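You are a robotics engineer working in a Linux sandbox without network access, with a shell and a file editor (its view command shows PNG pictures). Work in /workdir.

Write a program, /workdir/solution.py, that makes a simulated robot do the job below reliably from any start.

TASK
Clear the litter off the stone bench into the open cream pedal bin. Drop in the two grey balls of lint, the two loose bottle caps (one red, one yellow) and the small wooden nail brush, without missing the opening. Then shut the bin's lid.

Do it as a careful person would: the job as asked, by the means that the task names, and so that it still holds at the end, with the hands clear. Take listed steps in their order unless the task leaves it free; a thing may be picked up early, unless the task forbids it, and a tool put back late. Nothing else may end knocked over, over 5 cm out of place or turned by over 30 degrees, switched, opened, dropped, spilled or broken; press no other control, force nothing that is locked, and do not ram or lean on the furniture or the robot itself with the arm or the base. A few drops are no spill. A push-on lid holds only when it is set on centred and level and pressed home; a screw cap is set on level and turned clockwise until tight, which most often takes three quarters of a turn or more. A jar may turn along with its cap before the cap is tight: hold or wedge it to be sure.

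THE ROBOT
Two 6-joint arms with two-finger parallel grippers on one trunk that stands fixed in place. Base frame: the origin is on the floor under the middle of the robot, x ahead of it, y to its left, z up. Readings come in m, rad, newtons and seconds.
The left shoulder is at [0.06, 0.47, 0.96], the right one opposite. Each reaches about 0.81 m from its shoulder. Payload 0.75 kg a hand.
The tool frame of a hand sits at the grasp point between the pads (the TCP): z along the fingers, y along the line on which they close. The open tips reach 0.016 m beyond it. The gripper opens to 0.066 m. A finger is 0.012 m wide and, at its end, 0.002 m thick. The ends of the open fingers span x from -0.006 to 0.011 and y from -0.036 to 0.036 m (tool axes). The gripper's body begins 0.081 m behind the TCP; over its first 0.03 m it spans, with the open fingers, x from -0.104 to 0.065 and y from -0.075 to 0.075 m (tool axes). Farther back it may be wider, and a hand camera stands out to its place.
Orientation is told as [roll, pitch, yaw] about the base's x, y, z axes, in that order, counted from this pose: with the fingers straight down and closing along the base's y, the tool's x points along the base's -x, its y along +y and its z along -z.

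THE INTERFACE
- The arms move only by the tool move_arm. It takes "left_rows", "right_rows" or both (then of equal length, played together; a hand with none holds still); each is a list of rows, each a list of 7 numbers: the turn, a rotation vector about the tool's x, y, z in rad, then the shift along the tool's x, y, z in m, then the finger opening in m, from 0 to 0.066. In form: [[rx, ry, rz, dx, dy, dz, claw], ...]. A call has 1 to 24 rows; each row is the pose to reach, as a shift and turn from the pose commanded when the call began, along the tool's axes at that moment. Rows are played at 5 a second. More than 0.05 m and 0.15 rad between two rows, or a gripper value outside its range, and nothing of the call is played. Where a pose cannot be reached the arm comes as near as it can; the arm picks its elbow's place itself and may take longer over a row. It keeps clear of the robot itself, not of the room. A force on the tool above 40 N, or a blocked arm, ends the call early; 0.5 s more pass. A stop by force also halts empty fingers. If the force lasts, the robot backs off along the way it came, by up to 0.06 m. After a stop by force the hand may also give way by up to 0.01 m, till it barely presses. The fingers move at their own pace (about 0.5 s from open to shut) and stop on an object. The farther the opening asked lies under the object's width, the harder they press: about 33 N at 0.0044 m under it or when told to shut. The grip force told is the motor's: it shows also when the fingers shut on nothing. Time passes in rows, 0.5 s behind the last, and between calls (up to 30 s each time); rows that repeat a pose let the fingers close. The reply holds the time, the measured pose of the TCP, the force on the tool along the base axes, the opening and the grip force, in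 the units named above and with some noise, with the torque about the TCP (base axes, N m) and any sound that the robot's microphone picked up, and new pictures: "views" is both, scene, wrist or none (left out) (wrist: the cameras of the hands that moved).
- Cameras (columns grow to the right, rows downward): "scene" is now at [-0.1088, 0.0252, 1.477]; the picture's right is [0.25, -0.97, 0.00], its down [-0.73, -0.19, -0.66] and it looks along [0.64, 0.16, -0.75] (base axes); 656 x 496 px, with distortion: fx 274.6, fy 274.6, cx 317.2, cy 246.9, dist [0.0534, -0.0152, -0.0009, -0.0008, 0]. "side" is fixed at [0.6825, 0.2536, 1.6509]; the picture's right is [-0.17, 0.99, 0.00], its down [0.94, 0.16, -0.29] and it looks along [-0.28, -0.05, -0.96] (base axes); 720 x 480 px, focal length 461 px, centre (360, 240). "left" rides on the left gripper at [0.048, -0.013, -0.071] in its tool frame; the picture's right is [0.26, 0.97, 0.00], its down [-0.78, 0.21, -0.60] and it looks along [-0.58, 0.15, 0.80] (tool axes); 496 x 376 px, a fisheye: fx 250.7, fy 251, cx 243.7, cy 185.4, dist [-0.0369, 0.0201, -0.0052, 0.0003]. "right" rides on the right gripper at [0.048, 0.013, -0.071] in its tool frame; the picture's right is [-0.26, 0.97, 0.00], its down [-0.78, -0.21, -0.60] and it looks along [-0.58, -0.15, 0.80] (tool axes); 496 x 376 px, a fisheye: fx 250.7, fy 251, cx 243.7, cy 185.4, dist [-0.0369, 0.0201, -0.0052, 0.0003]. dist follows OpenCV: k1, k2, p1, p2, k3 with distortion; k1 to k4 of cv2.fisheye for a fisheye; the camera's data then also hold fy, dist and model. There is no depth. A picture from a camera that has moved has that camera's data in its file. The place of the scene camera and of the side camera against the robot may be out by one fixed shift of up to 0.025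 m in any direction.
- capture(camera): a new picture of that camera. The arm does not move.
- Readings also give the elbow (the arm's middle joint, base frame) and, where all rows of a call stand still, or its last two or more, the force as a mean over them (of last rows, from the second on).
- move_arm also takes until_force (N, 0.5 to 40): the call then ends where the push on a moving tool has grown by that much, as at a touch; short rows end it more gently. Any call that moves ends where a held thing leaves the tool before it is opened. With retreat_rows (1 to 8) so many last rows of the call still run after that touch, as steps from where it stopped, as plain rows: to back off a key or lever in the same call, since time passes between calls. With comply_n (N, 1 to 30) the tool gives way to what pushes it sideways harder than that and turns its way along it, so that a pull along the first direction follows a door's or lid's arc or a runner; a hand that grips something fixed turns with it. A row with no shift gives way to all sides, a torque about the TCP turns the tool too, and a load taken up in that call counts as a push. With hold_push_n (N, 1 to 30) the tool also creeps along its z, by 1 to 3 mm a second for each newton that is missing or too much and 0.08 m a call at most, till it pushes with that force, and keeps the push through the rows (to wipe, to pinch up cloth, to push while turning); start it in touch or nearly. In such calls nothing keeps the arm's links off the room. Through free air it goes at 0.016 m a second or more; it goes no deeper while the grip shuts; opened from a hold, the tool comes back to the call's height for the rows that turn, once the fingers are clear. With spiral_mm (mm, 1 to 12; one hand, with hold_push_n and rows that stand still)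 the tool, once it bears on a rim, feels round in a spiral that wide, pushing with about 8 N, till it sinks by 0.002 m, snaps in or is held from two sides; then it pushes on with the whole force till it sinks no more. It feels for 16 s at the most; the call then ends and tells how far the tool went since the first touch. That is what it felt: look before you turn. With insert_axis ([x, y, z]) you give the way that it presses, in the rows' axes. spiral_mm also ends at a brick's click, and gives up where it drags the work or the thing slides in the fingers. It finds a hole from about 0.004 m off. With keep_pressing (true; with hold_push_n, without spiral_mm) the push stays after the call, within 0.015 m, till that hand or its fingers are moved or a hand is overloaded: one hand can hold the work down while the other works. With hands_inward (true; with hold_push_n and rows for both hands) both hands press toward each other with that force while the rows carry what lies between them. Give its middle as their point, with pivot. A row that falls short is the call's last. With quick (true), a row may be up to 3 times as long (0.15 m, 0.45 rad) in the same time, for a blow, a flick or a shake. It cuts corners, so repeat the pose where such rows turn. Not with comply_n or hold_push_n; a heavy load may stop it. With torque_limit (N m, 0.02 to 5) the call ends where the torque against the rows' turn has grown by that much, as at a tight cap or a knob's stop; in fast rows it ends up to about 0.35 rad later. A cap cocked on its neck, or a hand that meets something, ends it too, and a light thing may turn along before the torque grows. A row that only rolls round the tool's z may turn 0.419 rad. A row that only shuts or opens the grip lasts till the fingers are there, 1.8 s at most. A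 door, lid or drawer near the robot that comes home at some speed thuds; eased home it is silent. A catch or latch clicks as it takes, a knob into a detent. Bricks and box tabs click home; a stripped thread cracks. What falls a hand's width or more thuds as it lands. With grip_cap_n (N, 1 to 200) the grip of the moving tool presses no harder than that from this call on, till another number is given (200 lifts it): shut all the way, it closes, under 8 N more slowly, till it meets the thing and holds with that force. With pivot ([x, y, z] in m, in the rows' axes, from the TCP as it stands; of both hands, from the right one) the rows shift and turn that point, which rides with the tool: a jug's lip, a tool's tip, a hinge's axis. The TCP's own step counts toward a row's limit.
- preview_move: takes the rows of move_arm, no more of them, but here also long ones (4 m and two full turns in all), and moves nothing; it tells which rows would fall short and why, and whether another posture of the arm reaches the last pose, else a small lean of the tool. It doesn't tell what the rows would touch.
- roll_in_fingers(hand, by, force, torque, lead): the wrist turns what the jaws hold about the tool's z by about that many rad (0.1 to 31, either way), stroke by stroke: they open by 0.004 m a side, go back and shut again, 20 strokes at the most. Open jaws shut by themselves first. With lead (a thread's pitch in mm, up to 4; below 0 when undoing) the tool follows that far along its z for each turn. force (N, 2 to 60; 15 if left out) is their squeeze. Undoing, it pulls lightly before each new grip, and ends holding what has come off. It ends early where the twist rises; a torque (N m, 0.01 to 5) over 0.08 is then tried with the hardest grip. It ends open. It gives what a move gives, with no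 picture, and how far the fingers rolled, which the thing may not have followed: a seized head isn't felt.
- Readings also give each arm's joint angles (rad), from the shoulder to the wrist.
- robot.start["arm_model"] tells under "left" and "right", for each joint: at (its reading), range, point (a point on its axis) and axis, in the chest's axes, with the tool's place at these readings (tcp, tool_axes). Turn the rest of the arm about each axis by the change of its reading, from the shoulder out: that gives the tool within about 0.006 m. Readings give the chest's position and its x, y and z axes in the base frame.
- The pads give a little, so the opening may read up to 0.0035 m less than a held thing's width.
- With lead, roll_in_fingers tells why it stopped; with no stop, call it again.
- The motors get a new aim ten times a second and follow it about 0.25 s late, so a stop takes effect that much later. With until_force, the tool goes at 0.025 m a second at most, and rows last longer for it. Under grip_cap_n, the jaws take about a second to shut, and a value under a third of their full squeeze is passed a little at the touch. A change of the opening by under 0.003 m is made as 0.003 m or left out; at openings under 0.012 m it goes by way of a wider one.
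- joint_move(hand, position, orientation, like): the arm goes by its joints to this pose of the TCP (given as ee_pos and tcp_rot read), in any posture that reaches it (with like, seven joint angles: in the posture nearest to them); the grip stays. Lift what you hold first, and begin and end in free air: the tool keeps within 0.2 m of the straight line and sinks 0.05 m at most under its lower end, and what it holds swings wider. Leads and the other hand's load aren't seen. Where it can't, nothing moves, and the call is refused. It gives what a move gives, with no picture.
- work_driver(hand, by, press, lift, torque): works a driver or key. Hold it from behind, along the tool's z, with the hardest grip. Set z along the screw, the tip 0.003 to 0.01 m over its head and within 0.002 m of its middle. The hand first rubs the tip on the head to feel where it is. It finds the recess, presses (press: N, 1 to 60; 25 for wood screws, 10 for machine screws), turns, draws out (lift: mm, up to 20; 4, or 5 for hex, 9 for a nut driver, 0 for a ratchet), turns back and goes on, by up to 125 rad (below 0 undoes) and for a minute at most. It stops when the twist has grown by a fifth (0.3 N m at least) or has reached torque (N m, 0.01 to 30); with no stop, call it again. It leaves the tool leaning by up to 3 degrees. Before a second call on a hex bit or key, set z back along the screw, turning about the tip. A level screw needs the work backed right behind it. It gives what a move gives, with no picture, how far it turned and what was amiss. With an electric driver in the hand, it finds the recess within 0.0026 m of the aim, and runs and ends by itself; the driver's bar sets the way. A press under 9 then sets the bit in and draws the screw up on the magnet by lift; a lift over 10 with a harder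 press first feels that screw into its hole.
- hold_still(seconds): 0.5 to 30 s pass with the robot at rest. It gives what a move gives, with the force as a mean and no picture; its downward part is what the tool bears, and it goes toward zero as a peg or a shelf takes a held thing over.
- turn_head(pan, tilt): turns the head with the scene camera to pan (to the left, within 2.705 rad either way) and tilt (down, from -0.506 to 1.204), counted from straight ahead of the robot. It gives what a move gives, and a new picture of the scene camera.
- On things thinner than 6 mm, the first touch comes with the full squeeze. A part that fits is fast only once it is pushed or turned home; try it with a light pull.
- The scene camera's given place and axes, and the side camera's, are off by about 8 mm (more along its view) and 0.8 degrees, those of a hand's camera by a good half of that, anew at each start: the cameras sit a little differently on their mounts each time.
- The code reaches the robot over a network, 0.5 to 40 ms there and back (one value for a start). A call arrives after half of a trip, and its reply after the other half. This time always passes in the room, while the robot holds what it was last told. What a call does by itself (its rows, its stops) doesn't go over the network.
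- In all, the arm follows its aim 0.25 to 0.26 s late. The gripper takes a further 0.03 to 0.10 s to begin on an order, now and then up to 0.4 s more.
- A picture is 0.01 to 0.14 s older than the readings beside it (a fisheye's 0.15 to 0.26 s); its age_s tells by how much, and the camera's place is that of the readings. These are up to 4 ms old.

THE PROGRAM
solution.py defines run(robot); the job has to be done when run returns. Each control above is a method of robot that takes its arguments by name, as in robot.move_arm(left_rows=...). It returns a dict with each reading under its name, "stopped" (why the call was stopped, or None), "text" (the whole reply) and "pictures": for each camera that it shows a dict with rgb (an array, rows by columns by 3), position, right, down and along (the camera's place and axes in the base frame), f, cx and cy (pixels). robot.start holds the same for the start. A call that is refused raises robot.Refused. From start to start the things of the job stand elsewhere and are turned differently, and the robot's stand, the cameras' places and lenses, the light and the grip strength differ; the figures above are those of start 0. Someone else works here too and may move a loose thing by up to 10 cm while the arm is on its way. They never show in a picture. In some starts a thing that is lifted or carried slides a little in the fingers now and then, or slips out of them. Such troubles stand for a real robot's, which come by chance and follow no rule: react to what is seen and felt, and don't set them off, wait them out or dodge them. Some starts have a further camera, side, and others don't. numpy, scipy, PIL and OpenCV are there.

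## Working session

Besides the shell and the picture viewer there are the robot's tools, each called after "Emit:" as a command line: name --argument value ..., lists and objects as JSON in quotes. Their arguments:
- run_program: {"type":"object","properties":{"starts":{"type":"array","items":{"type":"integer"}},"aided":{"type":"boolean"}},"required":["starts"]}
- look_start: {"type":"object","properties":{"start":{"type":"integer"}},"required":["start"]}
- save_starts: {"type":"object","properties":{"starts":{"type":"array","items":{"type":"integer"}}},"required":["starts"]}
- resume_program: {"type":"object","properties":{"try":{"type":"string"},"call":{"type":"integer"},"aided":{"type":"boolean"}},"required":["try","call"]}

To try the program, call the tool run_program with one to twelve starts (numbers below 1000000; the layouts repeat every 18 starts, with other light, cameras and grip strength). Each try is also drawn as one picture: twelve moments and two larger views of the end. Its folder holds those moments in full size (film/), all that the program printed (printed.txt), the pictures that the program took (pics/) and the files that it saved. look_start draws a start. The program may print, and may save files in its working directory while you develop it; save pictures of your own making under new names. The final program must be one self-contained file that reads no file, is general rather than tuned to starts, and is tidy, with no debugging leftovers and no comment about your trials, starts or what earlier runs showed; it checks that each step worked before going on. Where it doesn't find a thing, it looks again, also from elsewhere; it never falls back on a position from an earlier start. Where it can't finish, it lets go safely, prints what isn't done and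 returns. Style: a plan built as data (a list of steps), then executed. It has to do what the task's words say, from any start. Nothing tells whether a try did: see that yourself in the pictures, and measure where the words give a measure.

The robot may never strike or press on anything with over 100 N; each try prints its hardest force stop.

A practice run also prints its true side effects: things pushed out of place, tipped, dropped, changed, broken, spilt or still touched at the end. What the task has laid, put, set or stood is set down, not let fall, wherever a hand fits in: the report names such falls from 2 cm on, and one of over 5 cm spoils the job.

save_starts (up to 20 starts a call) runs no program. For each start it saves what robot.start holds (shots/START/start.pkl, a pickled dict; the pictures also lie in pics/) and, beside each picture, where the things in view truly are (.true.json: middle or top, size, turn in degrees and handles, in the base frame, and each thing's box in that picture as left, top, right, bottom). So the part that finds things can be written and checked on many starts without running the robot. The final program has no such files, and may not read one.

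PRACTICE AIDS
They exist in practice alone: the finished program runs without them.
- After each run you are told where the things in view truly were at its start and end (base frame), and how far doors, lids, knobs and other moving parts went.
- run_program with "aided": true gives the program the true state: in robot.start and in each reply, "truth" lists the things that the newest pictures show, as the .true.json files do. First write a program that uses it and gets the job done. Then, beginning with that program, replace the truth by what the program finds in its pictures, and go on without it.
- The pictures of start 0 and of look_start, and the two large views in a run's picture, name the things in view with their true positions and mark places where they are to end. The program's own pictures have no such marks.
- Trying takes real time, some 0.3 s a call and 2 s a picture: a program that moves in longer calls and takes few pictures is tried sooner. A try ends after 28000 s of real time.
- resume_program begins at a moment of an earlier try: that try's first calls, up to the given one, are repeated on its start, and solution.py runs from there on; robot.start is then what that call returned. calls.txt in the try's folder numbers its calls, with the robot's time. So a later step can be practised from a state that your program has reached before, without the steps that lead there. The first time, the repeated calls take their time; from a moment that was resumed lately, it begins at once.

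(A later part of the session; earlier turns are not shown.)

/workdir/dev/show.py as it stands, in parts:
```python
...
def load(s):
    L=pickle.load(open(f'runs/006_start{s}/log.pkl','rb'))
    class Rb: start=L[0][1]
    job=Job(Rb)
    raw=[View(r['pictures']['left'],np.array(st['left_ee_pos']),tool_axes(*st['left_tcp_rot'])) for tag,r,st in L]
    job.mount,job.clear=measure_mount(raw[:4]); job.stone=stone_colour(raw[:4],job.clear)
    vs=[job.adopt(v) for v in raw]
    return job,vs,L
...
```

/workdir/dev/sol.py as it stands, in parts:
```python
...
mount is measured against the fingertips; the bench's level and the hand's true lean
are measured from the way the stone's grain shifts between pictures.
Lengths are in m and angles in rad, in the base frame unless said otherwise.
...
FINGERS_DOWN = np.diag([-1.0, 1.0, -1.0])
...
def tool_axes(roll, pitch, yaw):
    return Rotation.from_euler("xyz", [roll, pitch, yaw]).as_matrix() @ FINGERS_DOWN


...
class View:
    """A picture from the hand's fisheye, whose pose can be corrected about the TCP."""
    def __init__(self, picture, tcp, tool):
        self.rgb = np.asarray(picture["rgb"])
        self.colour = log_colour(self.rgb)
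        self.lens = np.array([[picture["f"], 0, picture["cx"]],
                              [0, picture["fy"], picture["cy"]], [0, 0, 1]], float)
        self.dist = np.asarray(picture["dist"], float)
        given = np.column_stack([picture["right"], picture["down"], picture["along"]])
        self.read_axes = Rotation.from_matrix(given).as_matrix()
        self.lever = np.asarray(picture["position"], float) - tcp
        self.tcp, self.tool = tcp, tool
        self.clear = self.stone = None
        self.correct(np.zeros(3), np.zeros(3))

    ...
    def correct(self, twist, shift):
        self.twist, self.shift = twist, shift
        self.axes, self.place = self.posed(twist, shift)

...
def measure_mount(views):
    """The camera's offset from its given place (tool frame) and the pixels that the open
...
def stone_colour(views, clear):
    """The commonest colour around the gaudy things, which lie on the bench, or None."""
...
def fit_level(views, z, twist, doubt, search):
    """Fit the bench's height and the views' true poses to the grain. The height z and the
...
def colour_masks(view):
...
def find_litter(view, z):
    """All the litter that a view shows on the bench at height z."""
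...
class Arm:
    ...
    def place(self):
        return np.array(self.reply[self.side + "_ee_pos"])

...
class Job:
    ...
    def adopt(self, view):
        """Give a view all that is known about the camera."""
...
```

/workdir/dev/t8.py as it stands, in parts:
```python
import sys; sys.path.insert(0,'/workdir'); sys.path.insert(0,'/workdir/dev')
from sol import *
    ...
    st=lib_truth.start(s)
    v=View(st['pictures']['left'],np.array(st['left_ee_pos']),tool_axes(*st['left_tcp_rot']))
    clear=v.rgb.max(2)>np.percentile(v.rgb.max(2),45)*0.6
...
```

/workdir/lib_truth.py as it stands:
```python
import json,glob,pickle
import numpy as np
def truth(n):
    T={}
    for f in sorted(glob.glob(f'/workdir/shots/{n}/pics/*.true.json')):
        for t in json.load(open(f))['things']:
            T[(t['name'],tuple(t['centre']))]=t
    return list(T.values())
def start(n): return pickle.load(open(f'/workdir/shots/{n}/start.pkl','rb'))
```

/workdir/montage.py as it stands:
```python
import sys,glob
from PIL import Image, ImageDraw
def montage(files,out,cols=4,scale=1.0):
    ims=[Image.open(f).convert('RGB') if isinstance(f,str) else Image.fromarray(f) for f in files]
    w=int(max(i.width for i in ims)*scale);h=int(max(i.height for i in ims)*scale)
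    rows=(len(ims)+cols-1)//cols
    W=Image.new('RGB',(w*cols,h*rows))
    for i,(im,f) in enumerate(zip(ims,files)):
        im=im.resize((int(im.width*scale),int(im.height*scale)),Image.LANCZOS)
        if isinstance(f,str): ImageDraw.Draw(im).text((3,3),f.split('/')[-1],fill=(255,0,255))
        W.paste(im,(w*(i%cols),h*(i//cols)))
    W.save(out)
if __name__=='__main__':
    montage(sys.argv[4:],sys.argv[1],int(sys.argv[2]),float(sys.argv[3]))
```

```bash
cd /workdir && cat > dev/replay.py <<'EOF'
import sys,json,glob,os; sys.path.insert(0,'/workdir'); sys.path.insert(0,'/workdir/dev')
from sol import *
from PIL import Image
from montage import montage
import lib_truth
np.set_printoptions(suppress=True,linewidth=180,precision=4)
def nominal():
    As=[];ls=[]
    for s in range(20):
        st=lib_truth.start(s); p=st['pictures']['left']
        T=tool_axes(*st['left_tcp_rot']); A=np.column_stack([p['right'],p['down'],p['along']])
        As.append(T.T@A); ls.append(T.T@(np.array(p['position'])-st['left_ee_pos']))
    return Rotation.from_matrix(np.array(As)).mean().as_matrix(),np.mean(ls,0)
A0,L0=nominal()
def view_of(f):
    p=json.load(open(f.replace('.png','.json'))); p['rgb']=np.array(Image.open(f).convert('RGB'))
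    A=Rotation.from_matrix(np.column_stack([p['right'],p['down'],p['along']])).as_matrix()
    T=A@A0.T
    v=View(p,np.array(p['position'])-T@L0,T); v.name=os.path.basename(f)[:3]
    return v
def files(run): return sorted(glob.glob(f'/workdir/runs/{run}*/pics/*_left.png'))[1:]
def setup(run,n=5):
    class Rb: start=lib_truth.start(0)
    job=Job(Rb); F=files(run)
    raw=[view_of(f) for f in F[:n]]
    job.mount,job.clear=measure_mount(raw); job.stone=stone_colour(raw,job.clear)
    return job,[job.adopt(v) for v in raw],F
def overlay(v):
    m=colour_masks(v); im=v.rgb.copy()
    for k,c in (('red',(255,0,0)),('yellow',(255,255,0)),('wood',(255,128,0)),('grey',(0,0,255))):
        cs=cv2.findContours(m[k].astype(np.uint8),cv2.RETR_LIST,cv2.CHAIN_APPROX_NONE)[0]
        cv2.drawContours(im,cs,-1,c,1)
    cs=cv2.findContours(v.stone.astype(np.uint8),cv2.RETR_EXTERNAL,cv2.CHAIN_APPROX_NONE)[0]
    cv2.drawContours(im,cs,-1,(0,255,0),1)
    return im
EOF
cat > dev/t10.py <<'EOF'
from replay import *
job,vs,F=setup('007')
print(job.mount,job.stone)
for v in vs: print(v.name,v.tcp,np.degrees(Rotation.from_matrix(v.tool@FINGERS_DOWN).as_rotvec()))
def show(sel,z0=0.85):
    for v in sel: v.correct(np.zeros(3),np.zeros(3))
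    z=fit_level(sel,z0,np.zeros(3),(0.05,0.08),22); z=fit_level(sel,z,np.zeros(3),(0.05,0.08),6)
    print([v.name for v in sel],round(z,4))
    for v in sel: print('    ',np.degrees(v.twist).round(1),(v.shift*1000).round(1),[(s.kind.colour,s.place[:2].round(3).tolist(),round(s.length*1000),round(s.width*1000)) for s in find_litter(v,z)])
show(vs[1:]);show(vs[1:4]);show(vs[:4]);show(vs[1:3]);show(vs[2:4]);show(vs[3:5]);show(vs[0:2])
EOF
python3 dev/t10.py
```

```text
[-0.0094 -0.0007 -0.0021] [-0.0975  0.0227  4.9703]
003 [0.3589 0.4523 0.9901] [-0.0093  0.3987 -0.1915]
006 [0.3575 0.4206 1.051 ] [ 0.2309  1.4452 -0.0364]
008 [0.4269 0.4877 1.0611] [-0.1196 -1.5292  0.0969]
010 [0.5096 0.4333 1.0287] [-0.2099 -0.2014 -0.2532]
012 [0.5306 0.5569 1.031 ] [-0.0382  0.0249 -0.0456]
['006', '008', '010', '012'] 0.8335
     [4.  1.2 2.2] [ 1.6  3.  -6. ] [('grey', [0.545, 0.42], 39, 31), ('grey', [0.457, 0.42], 40, 28), ('red', [0.455, 0.505], 37, 35), ('yellow', [0.552, 0.509], 54, 50), ('wood', [0.68, 0.51], 102, 39)]
     [3.7 1.4 2. ] [-7.7 -5.6  3.2] [('grey', [0.547, 0.424], 37, 17), ('grey', [0.457, 0.42], 40, 29), ('red', [0.455, 0.505], 37, 36), ('yellow', [0.551, 0.509], 54, 50), ('wood', [0.681, 0.511], 102, 37)]
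     [4.1 0.9 2.5] [2.9 6.1 2. ] [('grey', [0.545, 0.42], 39, 29), ('grey', [0.46, 0.422], 36, 29), ('red', [0.455, 0.504], 36, 35), ('yellow', [0.551, 0.51], 53, 48), ('wood', [0.681, 0.51], 101, 37)]
     [3.4 1.7 2.2] [ 3.1 -3.5  0.7] [('grey', [0.545, 0.421], 39, 28), ('yellow', [0.55, 0.508], 53, 52), ('wood', [0.681, 0.51], 102, 38)]
['006', '008', '010'] 0.8355
     [ 3.9  1.7 -0.5] [ 1.6  4.7 -5.3] [('grey', [0.54, 0.412], 39, 31), ('grey', [0.489, 0.348], 42, 27), ('grey', [0.453, 0.416], 40, 28), ('red', [0.455, 0.5], 37, 35), ('yellow', [0.551, 0.5], 53, 49), ('wood', [0.675, 0.494], 99, 38)]
     [ 3.1  2.2 -0.8] [-4.6 -5.4  3.9] [('grey', [0.454, 0.416], 40, 29), ('red', [0.455, 0.5], 37, 36), ('yellow', [0.55, 0.5], 53, 50), ('wood', [0.676, 0.495], 99, 37)]
     [ 3.9  1.8 -0.2] [3.  0.7 1.5] [('grey', [0.54, 0.412], 39, 29), ('grey', [0.456, 0.418], 35, 30), ('red', [0.455, 0.5], 36, 34), ('yellow', [0.55, 0.5], 52, 47), ('wood', [0.676, 0.495], 98, 36)]
['003', '006', '008', '010'] 0.8378
     [ 3.8  1.8 -1. ] [-0.3  0.4 -0.3] [('grey', [0.539, 0.413], 42, 30), ('grey', [0.453, 0.416], 39, 27), ('red', [0.455, 0.499], 37, 35), ('yellow', [0.549, 0.499], 52, 49), ('wood', [0.671, 0.495], 98, 36)]
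     [ 3.8  1.6 -0.3] [ 2.   4.6 -5.3] [('grey', [0.539, 0.413], 38, 31), ('grey', [0.489, 0.348], 42, 27), ('grey', [0.453, 0.416], 40, 27), ('red', [0.455, 0.5], 36, 35), ('yellow', [0.549, 0.5], 53, 49), ('wood', [0.672, 0.494], 98, 37)]
     [ 3.1  2.2 -0.5] [-4.4 -6.   3.8] [('grey', [0.541, 0.417], 36, 16), ('grey', [0.453, 0.416], 40, 29), ('red', [0.455, 0.5], 36, 35), ('yellow', [0.548, 0.5], 53, 49), ('wood', [0.673, 0.495], 98, 37)]
     [3.9 1.8 0.1] [2.7 0.9 1.7] [('grey', [0.539, 0.413], 39, 28), ('grey', [0.456, 0.418], 35, 29), ('red', [0.455, 0.499], 36, 34), ('yellow', [0.548, 0.5], 52, 46), ('wood', [0.673, 0.495], 97, 36)]
['006', '008'] 0.8034
     [ 1.3  2.1 -0.9] [ 0.4  0.4 -2.1] [('grey', [0.564, 0.397], 44, 34), ('grey', [0.467, 0.402], 45, 31), ('red', [0.468, 0.496], 43, 40), ('yellow', [0.574, 0.495], 63, 57), ('wood', [0.712, 0.488], 113, 42)]
     [-0.   2.1 -0.9] [-0.4 -0.4  2.1] [('grey', [0.566, 0.402], 41, 18), ('grey', [0.466, 0.402], 45, 33), ('red', [0.467, 0.496], 41, 39), ('yellow', [0.572, 0.495], 61, 57), ('wood', [0.713, 0.49], 113, 41)]
['008', '010'] 0.842
     [ 3.7  1.3 -6.9] [ 0.  -0.3 -0.1] [('grey', [0.537, 0.413], 35, 16), ('grey', [0.451, 0.422], 38, 28), ('red', [0.462, 0.503], 35, 34), ('yellow', [0.553, 0.493], 51, 48), ('wood', [0.675, 0.475], 97, 36)]
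     [ 4.   0.9 -6.4] [-0.   0.3  0.1] [('grey', [0.534, 0.409], 38, 28), ('grey', [0.455, 0.424], 35, 28), ('red', [0.462, 0.503], 35, 33), ('yellow', [0.553, 0.493], 51, 45), ('wood', [0.675, 0.475], 95, 35)]
['010', '012'] 0.8083
     [4.  0.6 3.4] [-0.1  0.3  0.6] [('grey', [0.55, 0.414], 43, 32), ('grey', [0.457, 0.416], 39, 32), ('red', [0.451, 0.505], 40, 39), ('yellow', [0.555, 0.513], 59, 53), ('wood', [0.699, 0.516], 113, 42)]
     [3.6 1.3 3.2] [ 0.1 -0.3 -0.6] [('grey', [0.55, 0.415], 43, 30), ('yellow', [0.554, 0.51], 58, 57), ('wood', [0.698, 0.515], 113, 42)]
['003', '006'] 0.8161
     [ 4.1  0.4 -0.8] [-0.1 -0.4  0. ] [('grey', [0.57, 0.411], 48, 34), ('grey', [0.472, 0.414], 44, 31), ('grey', [0.398, 0.406], 36, 16), ('red', [0.475, 0.507], 44, 40), ('yellow', [0.584, 0.509], 65, 57), ('wood', [0.73, 0.505], 122, 44)]
     [ 4.1 -0.  -0.1] [ 0.1  0.4 -0. ] [('grey', [0.57, 0.411], 44, 35), ('grey', [0.513, 0.34], 47, 27), ('grey', [0.472, 0.414], 44, 31), ('red', [0.474, 0.508], 42, 39), ('yellow', [0.583, 0.509], 64, 56), ('wood', [0.729, 0.505], 119, 44)]
```

```bash
cd /workdir && cat > dev/t11.py <<'EOF'
from replay import *
import pickle
L=pickle.load(open('runs/003_start13/log.pkl','rb'))
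print([(t,list(r['pictures']),np.round(st['left_ee_pos'],2).tolist()) for t,r,st in L])
ims=[r['pictures']['left']['rgb'] for t,r,st in L if 'left' in r['pictures'] and ('over' in t or 'drop' in t)]
F=files('007')
sel=[f for f in F if view_of(f).tcp[1]<0.3][2:]
print([(view_of(f).name,view_of(f).tcp.round(2).tolist()) for f in sel])
montage(ims[:10]+sel[:10],'o.png',5,0.75)
EOF
python3 dev/t11.py
```

```text
[('start', ['scene', 'right', 'left', 'side'], [0.4, 0.43, 1.02]), ('ball of lint0.11', ['left'], [0.45, 0.42, 0.98]), ('ball of lint0.05', ['left'], [0.45, 0.42, 0.92]), ('down', ['left'], [0.45, 0.42, 0.87]), ('gripped', ['left'], [0.45, 0.42, 0.87]), ('lifted', ['left'], [0.45, 0.42, 0.94]), ('over', ['left'], [0.45, 0.19, 0.64]), ('dropped', ['left'], [0.45, 0.19, 0.64]), ('ball of lint0.11', ['left'], [0.53, 0.42, 0.99]), ('ball of lint0.05', ['left'], [0.53, 0.42, 0.92]), ('down', ['left'], [0.53, 0.42, 0.87]), ('gripped', ['left'], [0.53, 0.42, 0.87]), ('lifted', ['left'], [0.53, 0.42, 0.94]), ('over', ['left'], [0.45, 0.19, 0.64]), ('dropped', ['left'], [0.45, 0.19, 0.64]), ('lid0.11', ['left'], [0.45, 0.5, 0.99]), ('lid0.05', ['left'], [0.45, 0.5, 0.92]), ('down', ['left'], [0.45, 0.5, 0.87]), ('gripped', ['left'], [0.45, 0.5, 0.87]), ('lifted', ['left'], [0.45, 0.5, 0.94]), ('over', ['left'], [0.45, 0.19, 0.64]), ('dropped', ['left'], [0.45, 0.19, 0.64]), ('lid0.11', ['left'], [0.54, 0.5, 0.98]), ('lid0.05', ['left'], [0.54, 0.5, 0.92]), ('down', ['left'], [0.54, 0.5, 0.88]), ('gripped', ['left'], [0.54, 0.5, 0.88]), ('lifted', ['left'], [0.54, 0.5, 0.94]), ('over', ['left'], [0.45, 0.19, 0.64]), ('dropped', ['left'], [0.45, 0.19, 0.64]), ('nail brush0.11', ['left'], [0.68, 0.49, 0.97]), ('nail brush0.05', ['left'], [0.71, 0.49, 0.92]), ('down', ['left'],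 [0.74, 0.49, 0.89]), ('gripped', ['left'], [0.74, 0.49, 0.89]), ('lifted', ['left'], [0.74, 0.49, 0.97]), ('over', ['left'], [0.45, 0.19, 0.64]), ('dropped', ['left'], [0.45, 0.19, 0.64]), ('behind', ['left'], [0.45, -0.01, 0.94]), ('behind', ['left'], [0.45, -0.01, 0.76]), ('arc', ['scene'], [0.45, 0.02, 0.76]), ('arc', ['scene'], [0.45, 0.04, 0.76]), ('arc', ['scene'], [0.45, 0.06, 0.78]), ('arc', ['scene'], [0.45, 0.08, 0.77]), ('arc', ['scene'], [0.45, 0.11, 0.77]), ('arc', ['scene'], [0.45, 0.13, 0.76]), ('arc', ['scene'], [0.45, 0.17, 0.74]), ('arc', ['scene'], [0.45, 0.2, 0.73]), ('arc', ['scene'], [0.45, 0.2, 0.73])]
[('037', [0.44, 0.18, 0.92]), ('040', [0.44, 0.18, 0.58]), ('107', [0.43, 0.18, 0.93]), ('111', [0.44, 0.17, 0.58]), ('130', [0.44, 0.18, 0.92]), ('133', [0.44, 0.18, 0.58]), ('169', [0.43, 0.18, 0.93]), ('173', [0.44, 0.18, 0.58]), ('376', [0.43, 0.18, 0.93]), ('378', [0.4, 0.18, 0.96])]
```

View /workdir/o.png

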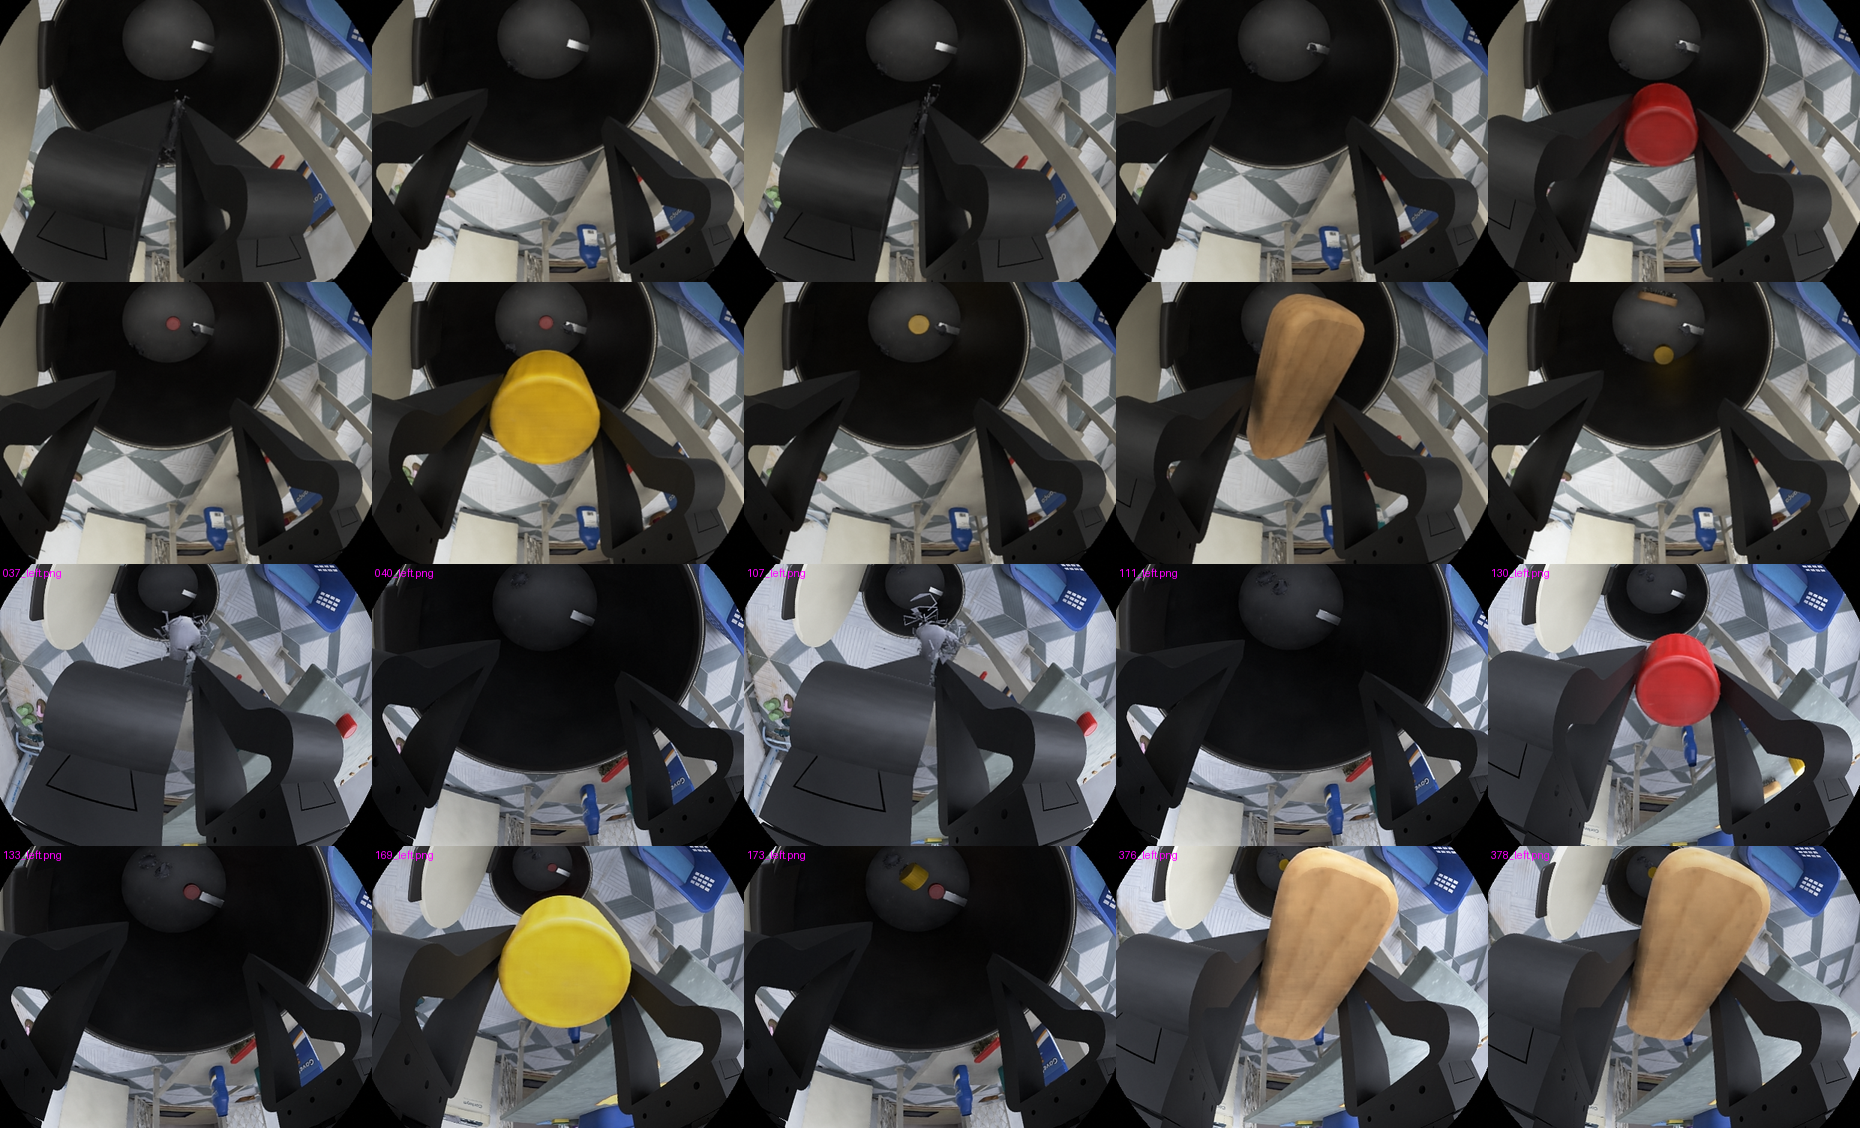

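```bash
cd /workdir && cat > dev/t12.py <<'EOF'
from replay import *
job,vs,F=setup('007')
montage([overlay(v) for v in vs]+[(np.clip(vs[1].colour[...,1]*8+0.5,0,1)*255).astype(np.uint8)],'o.png',3,1.2)
EOF
python3 dev/t12.py
```

```text
(no output)
```

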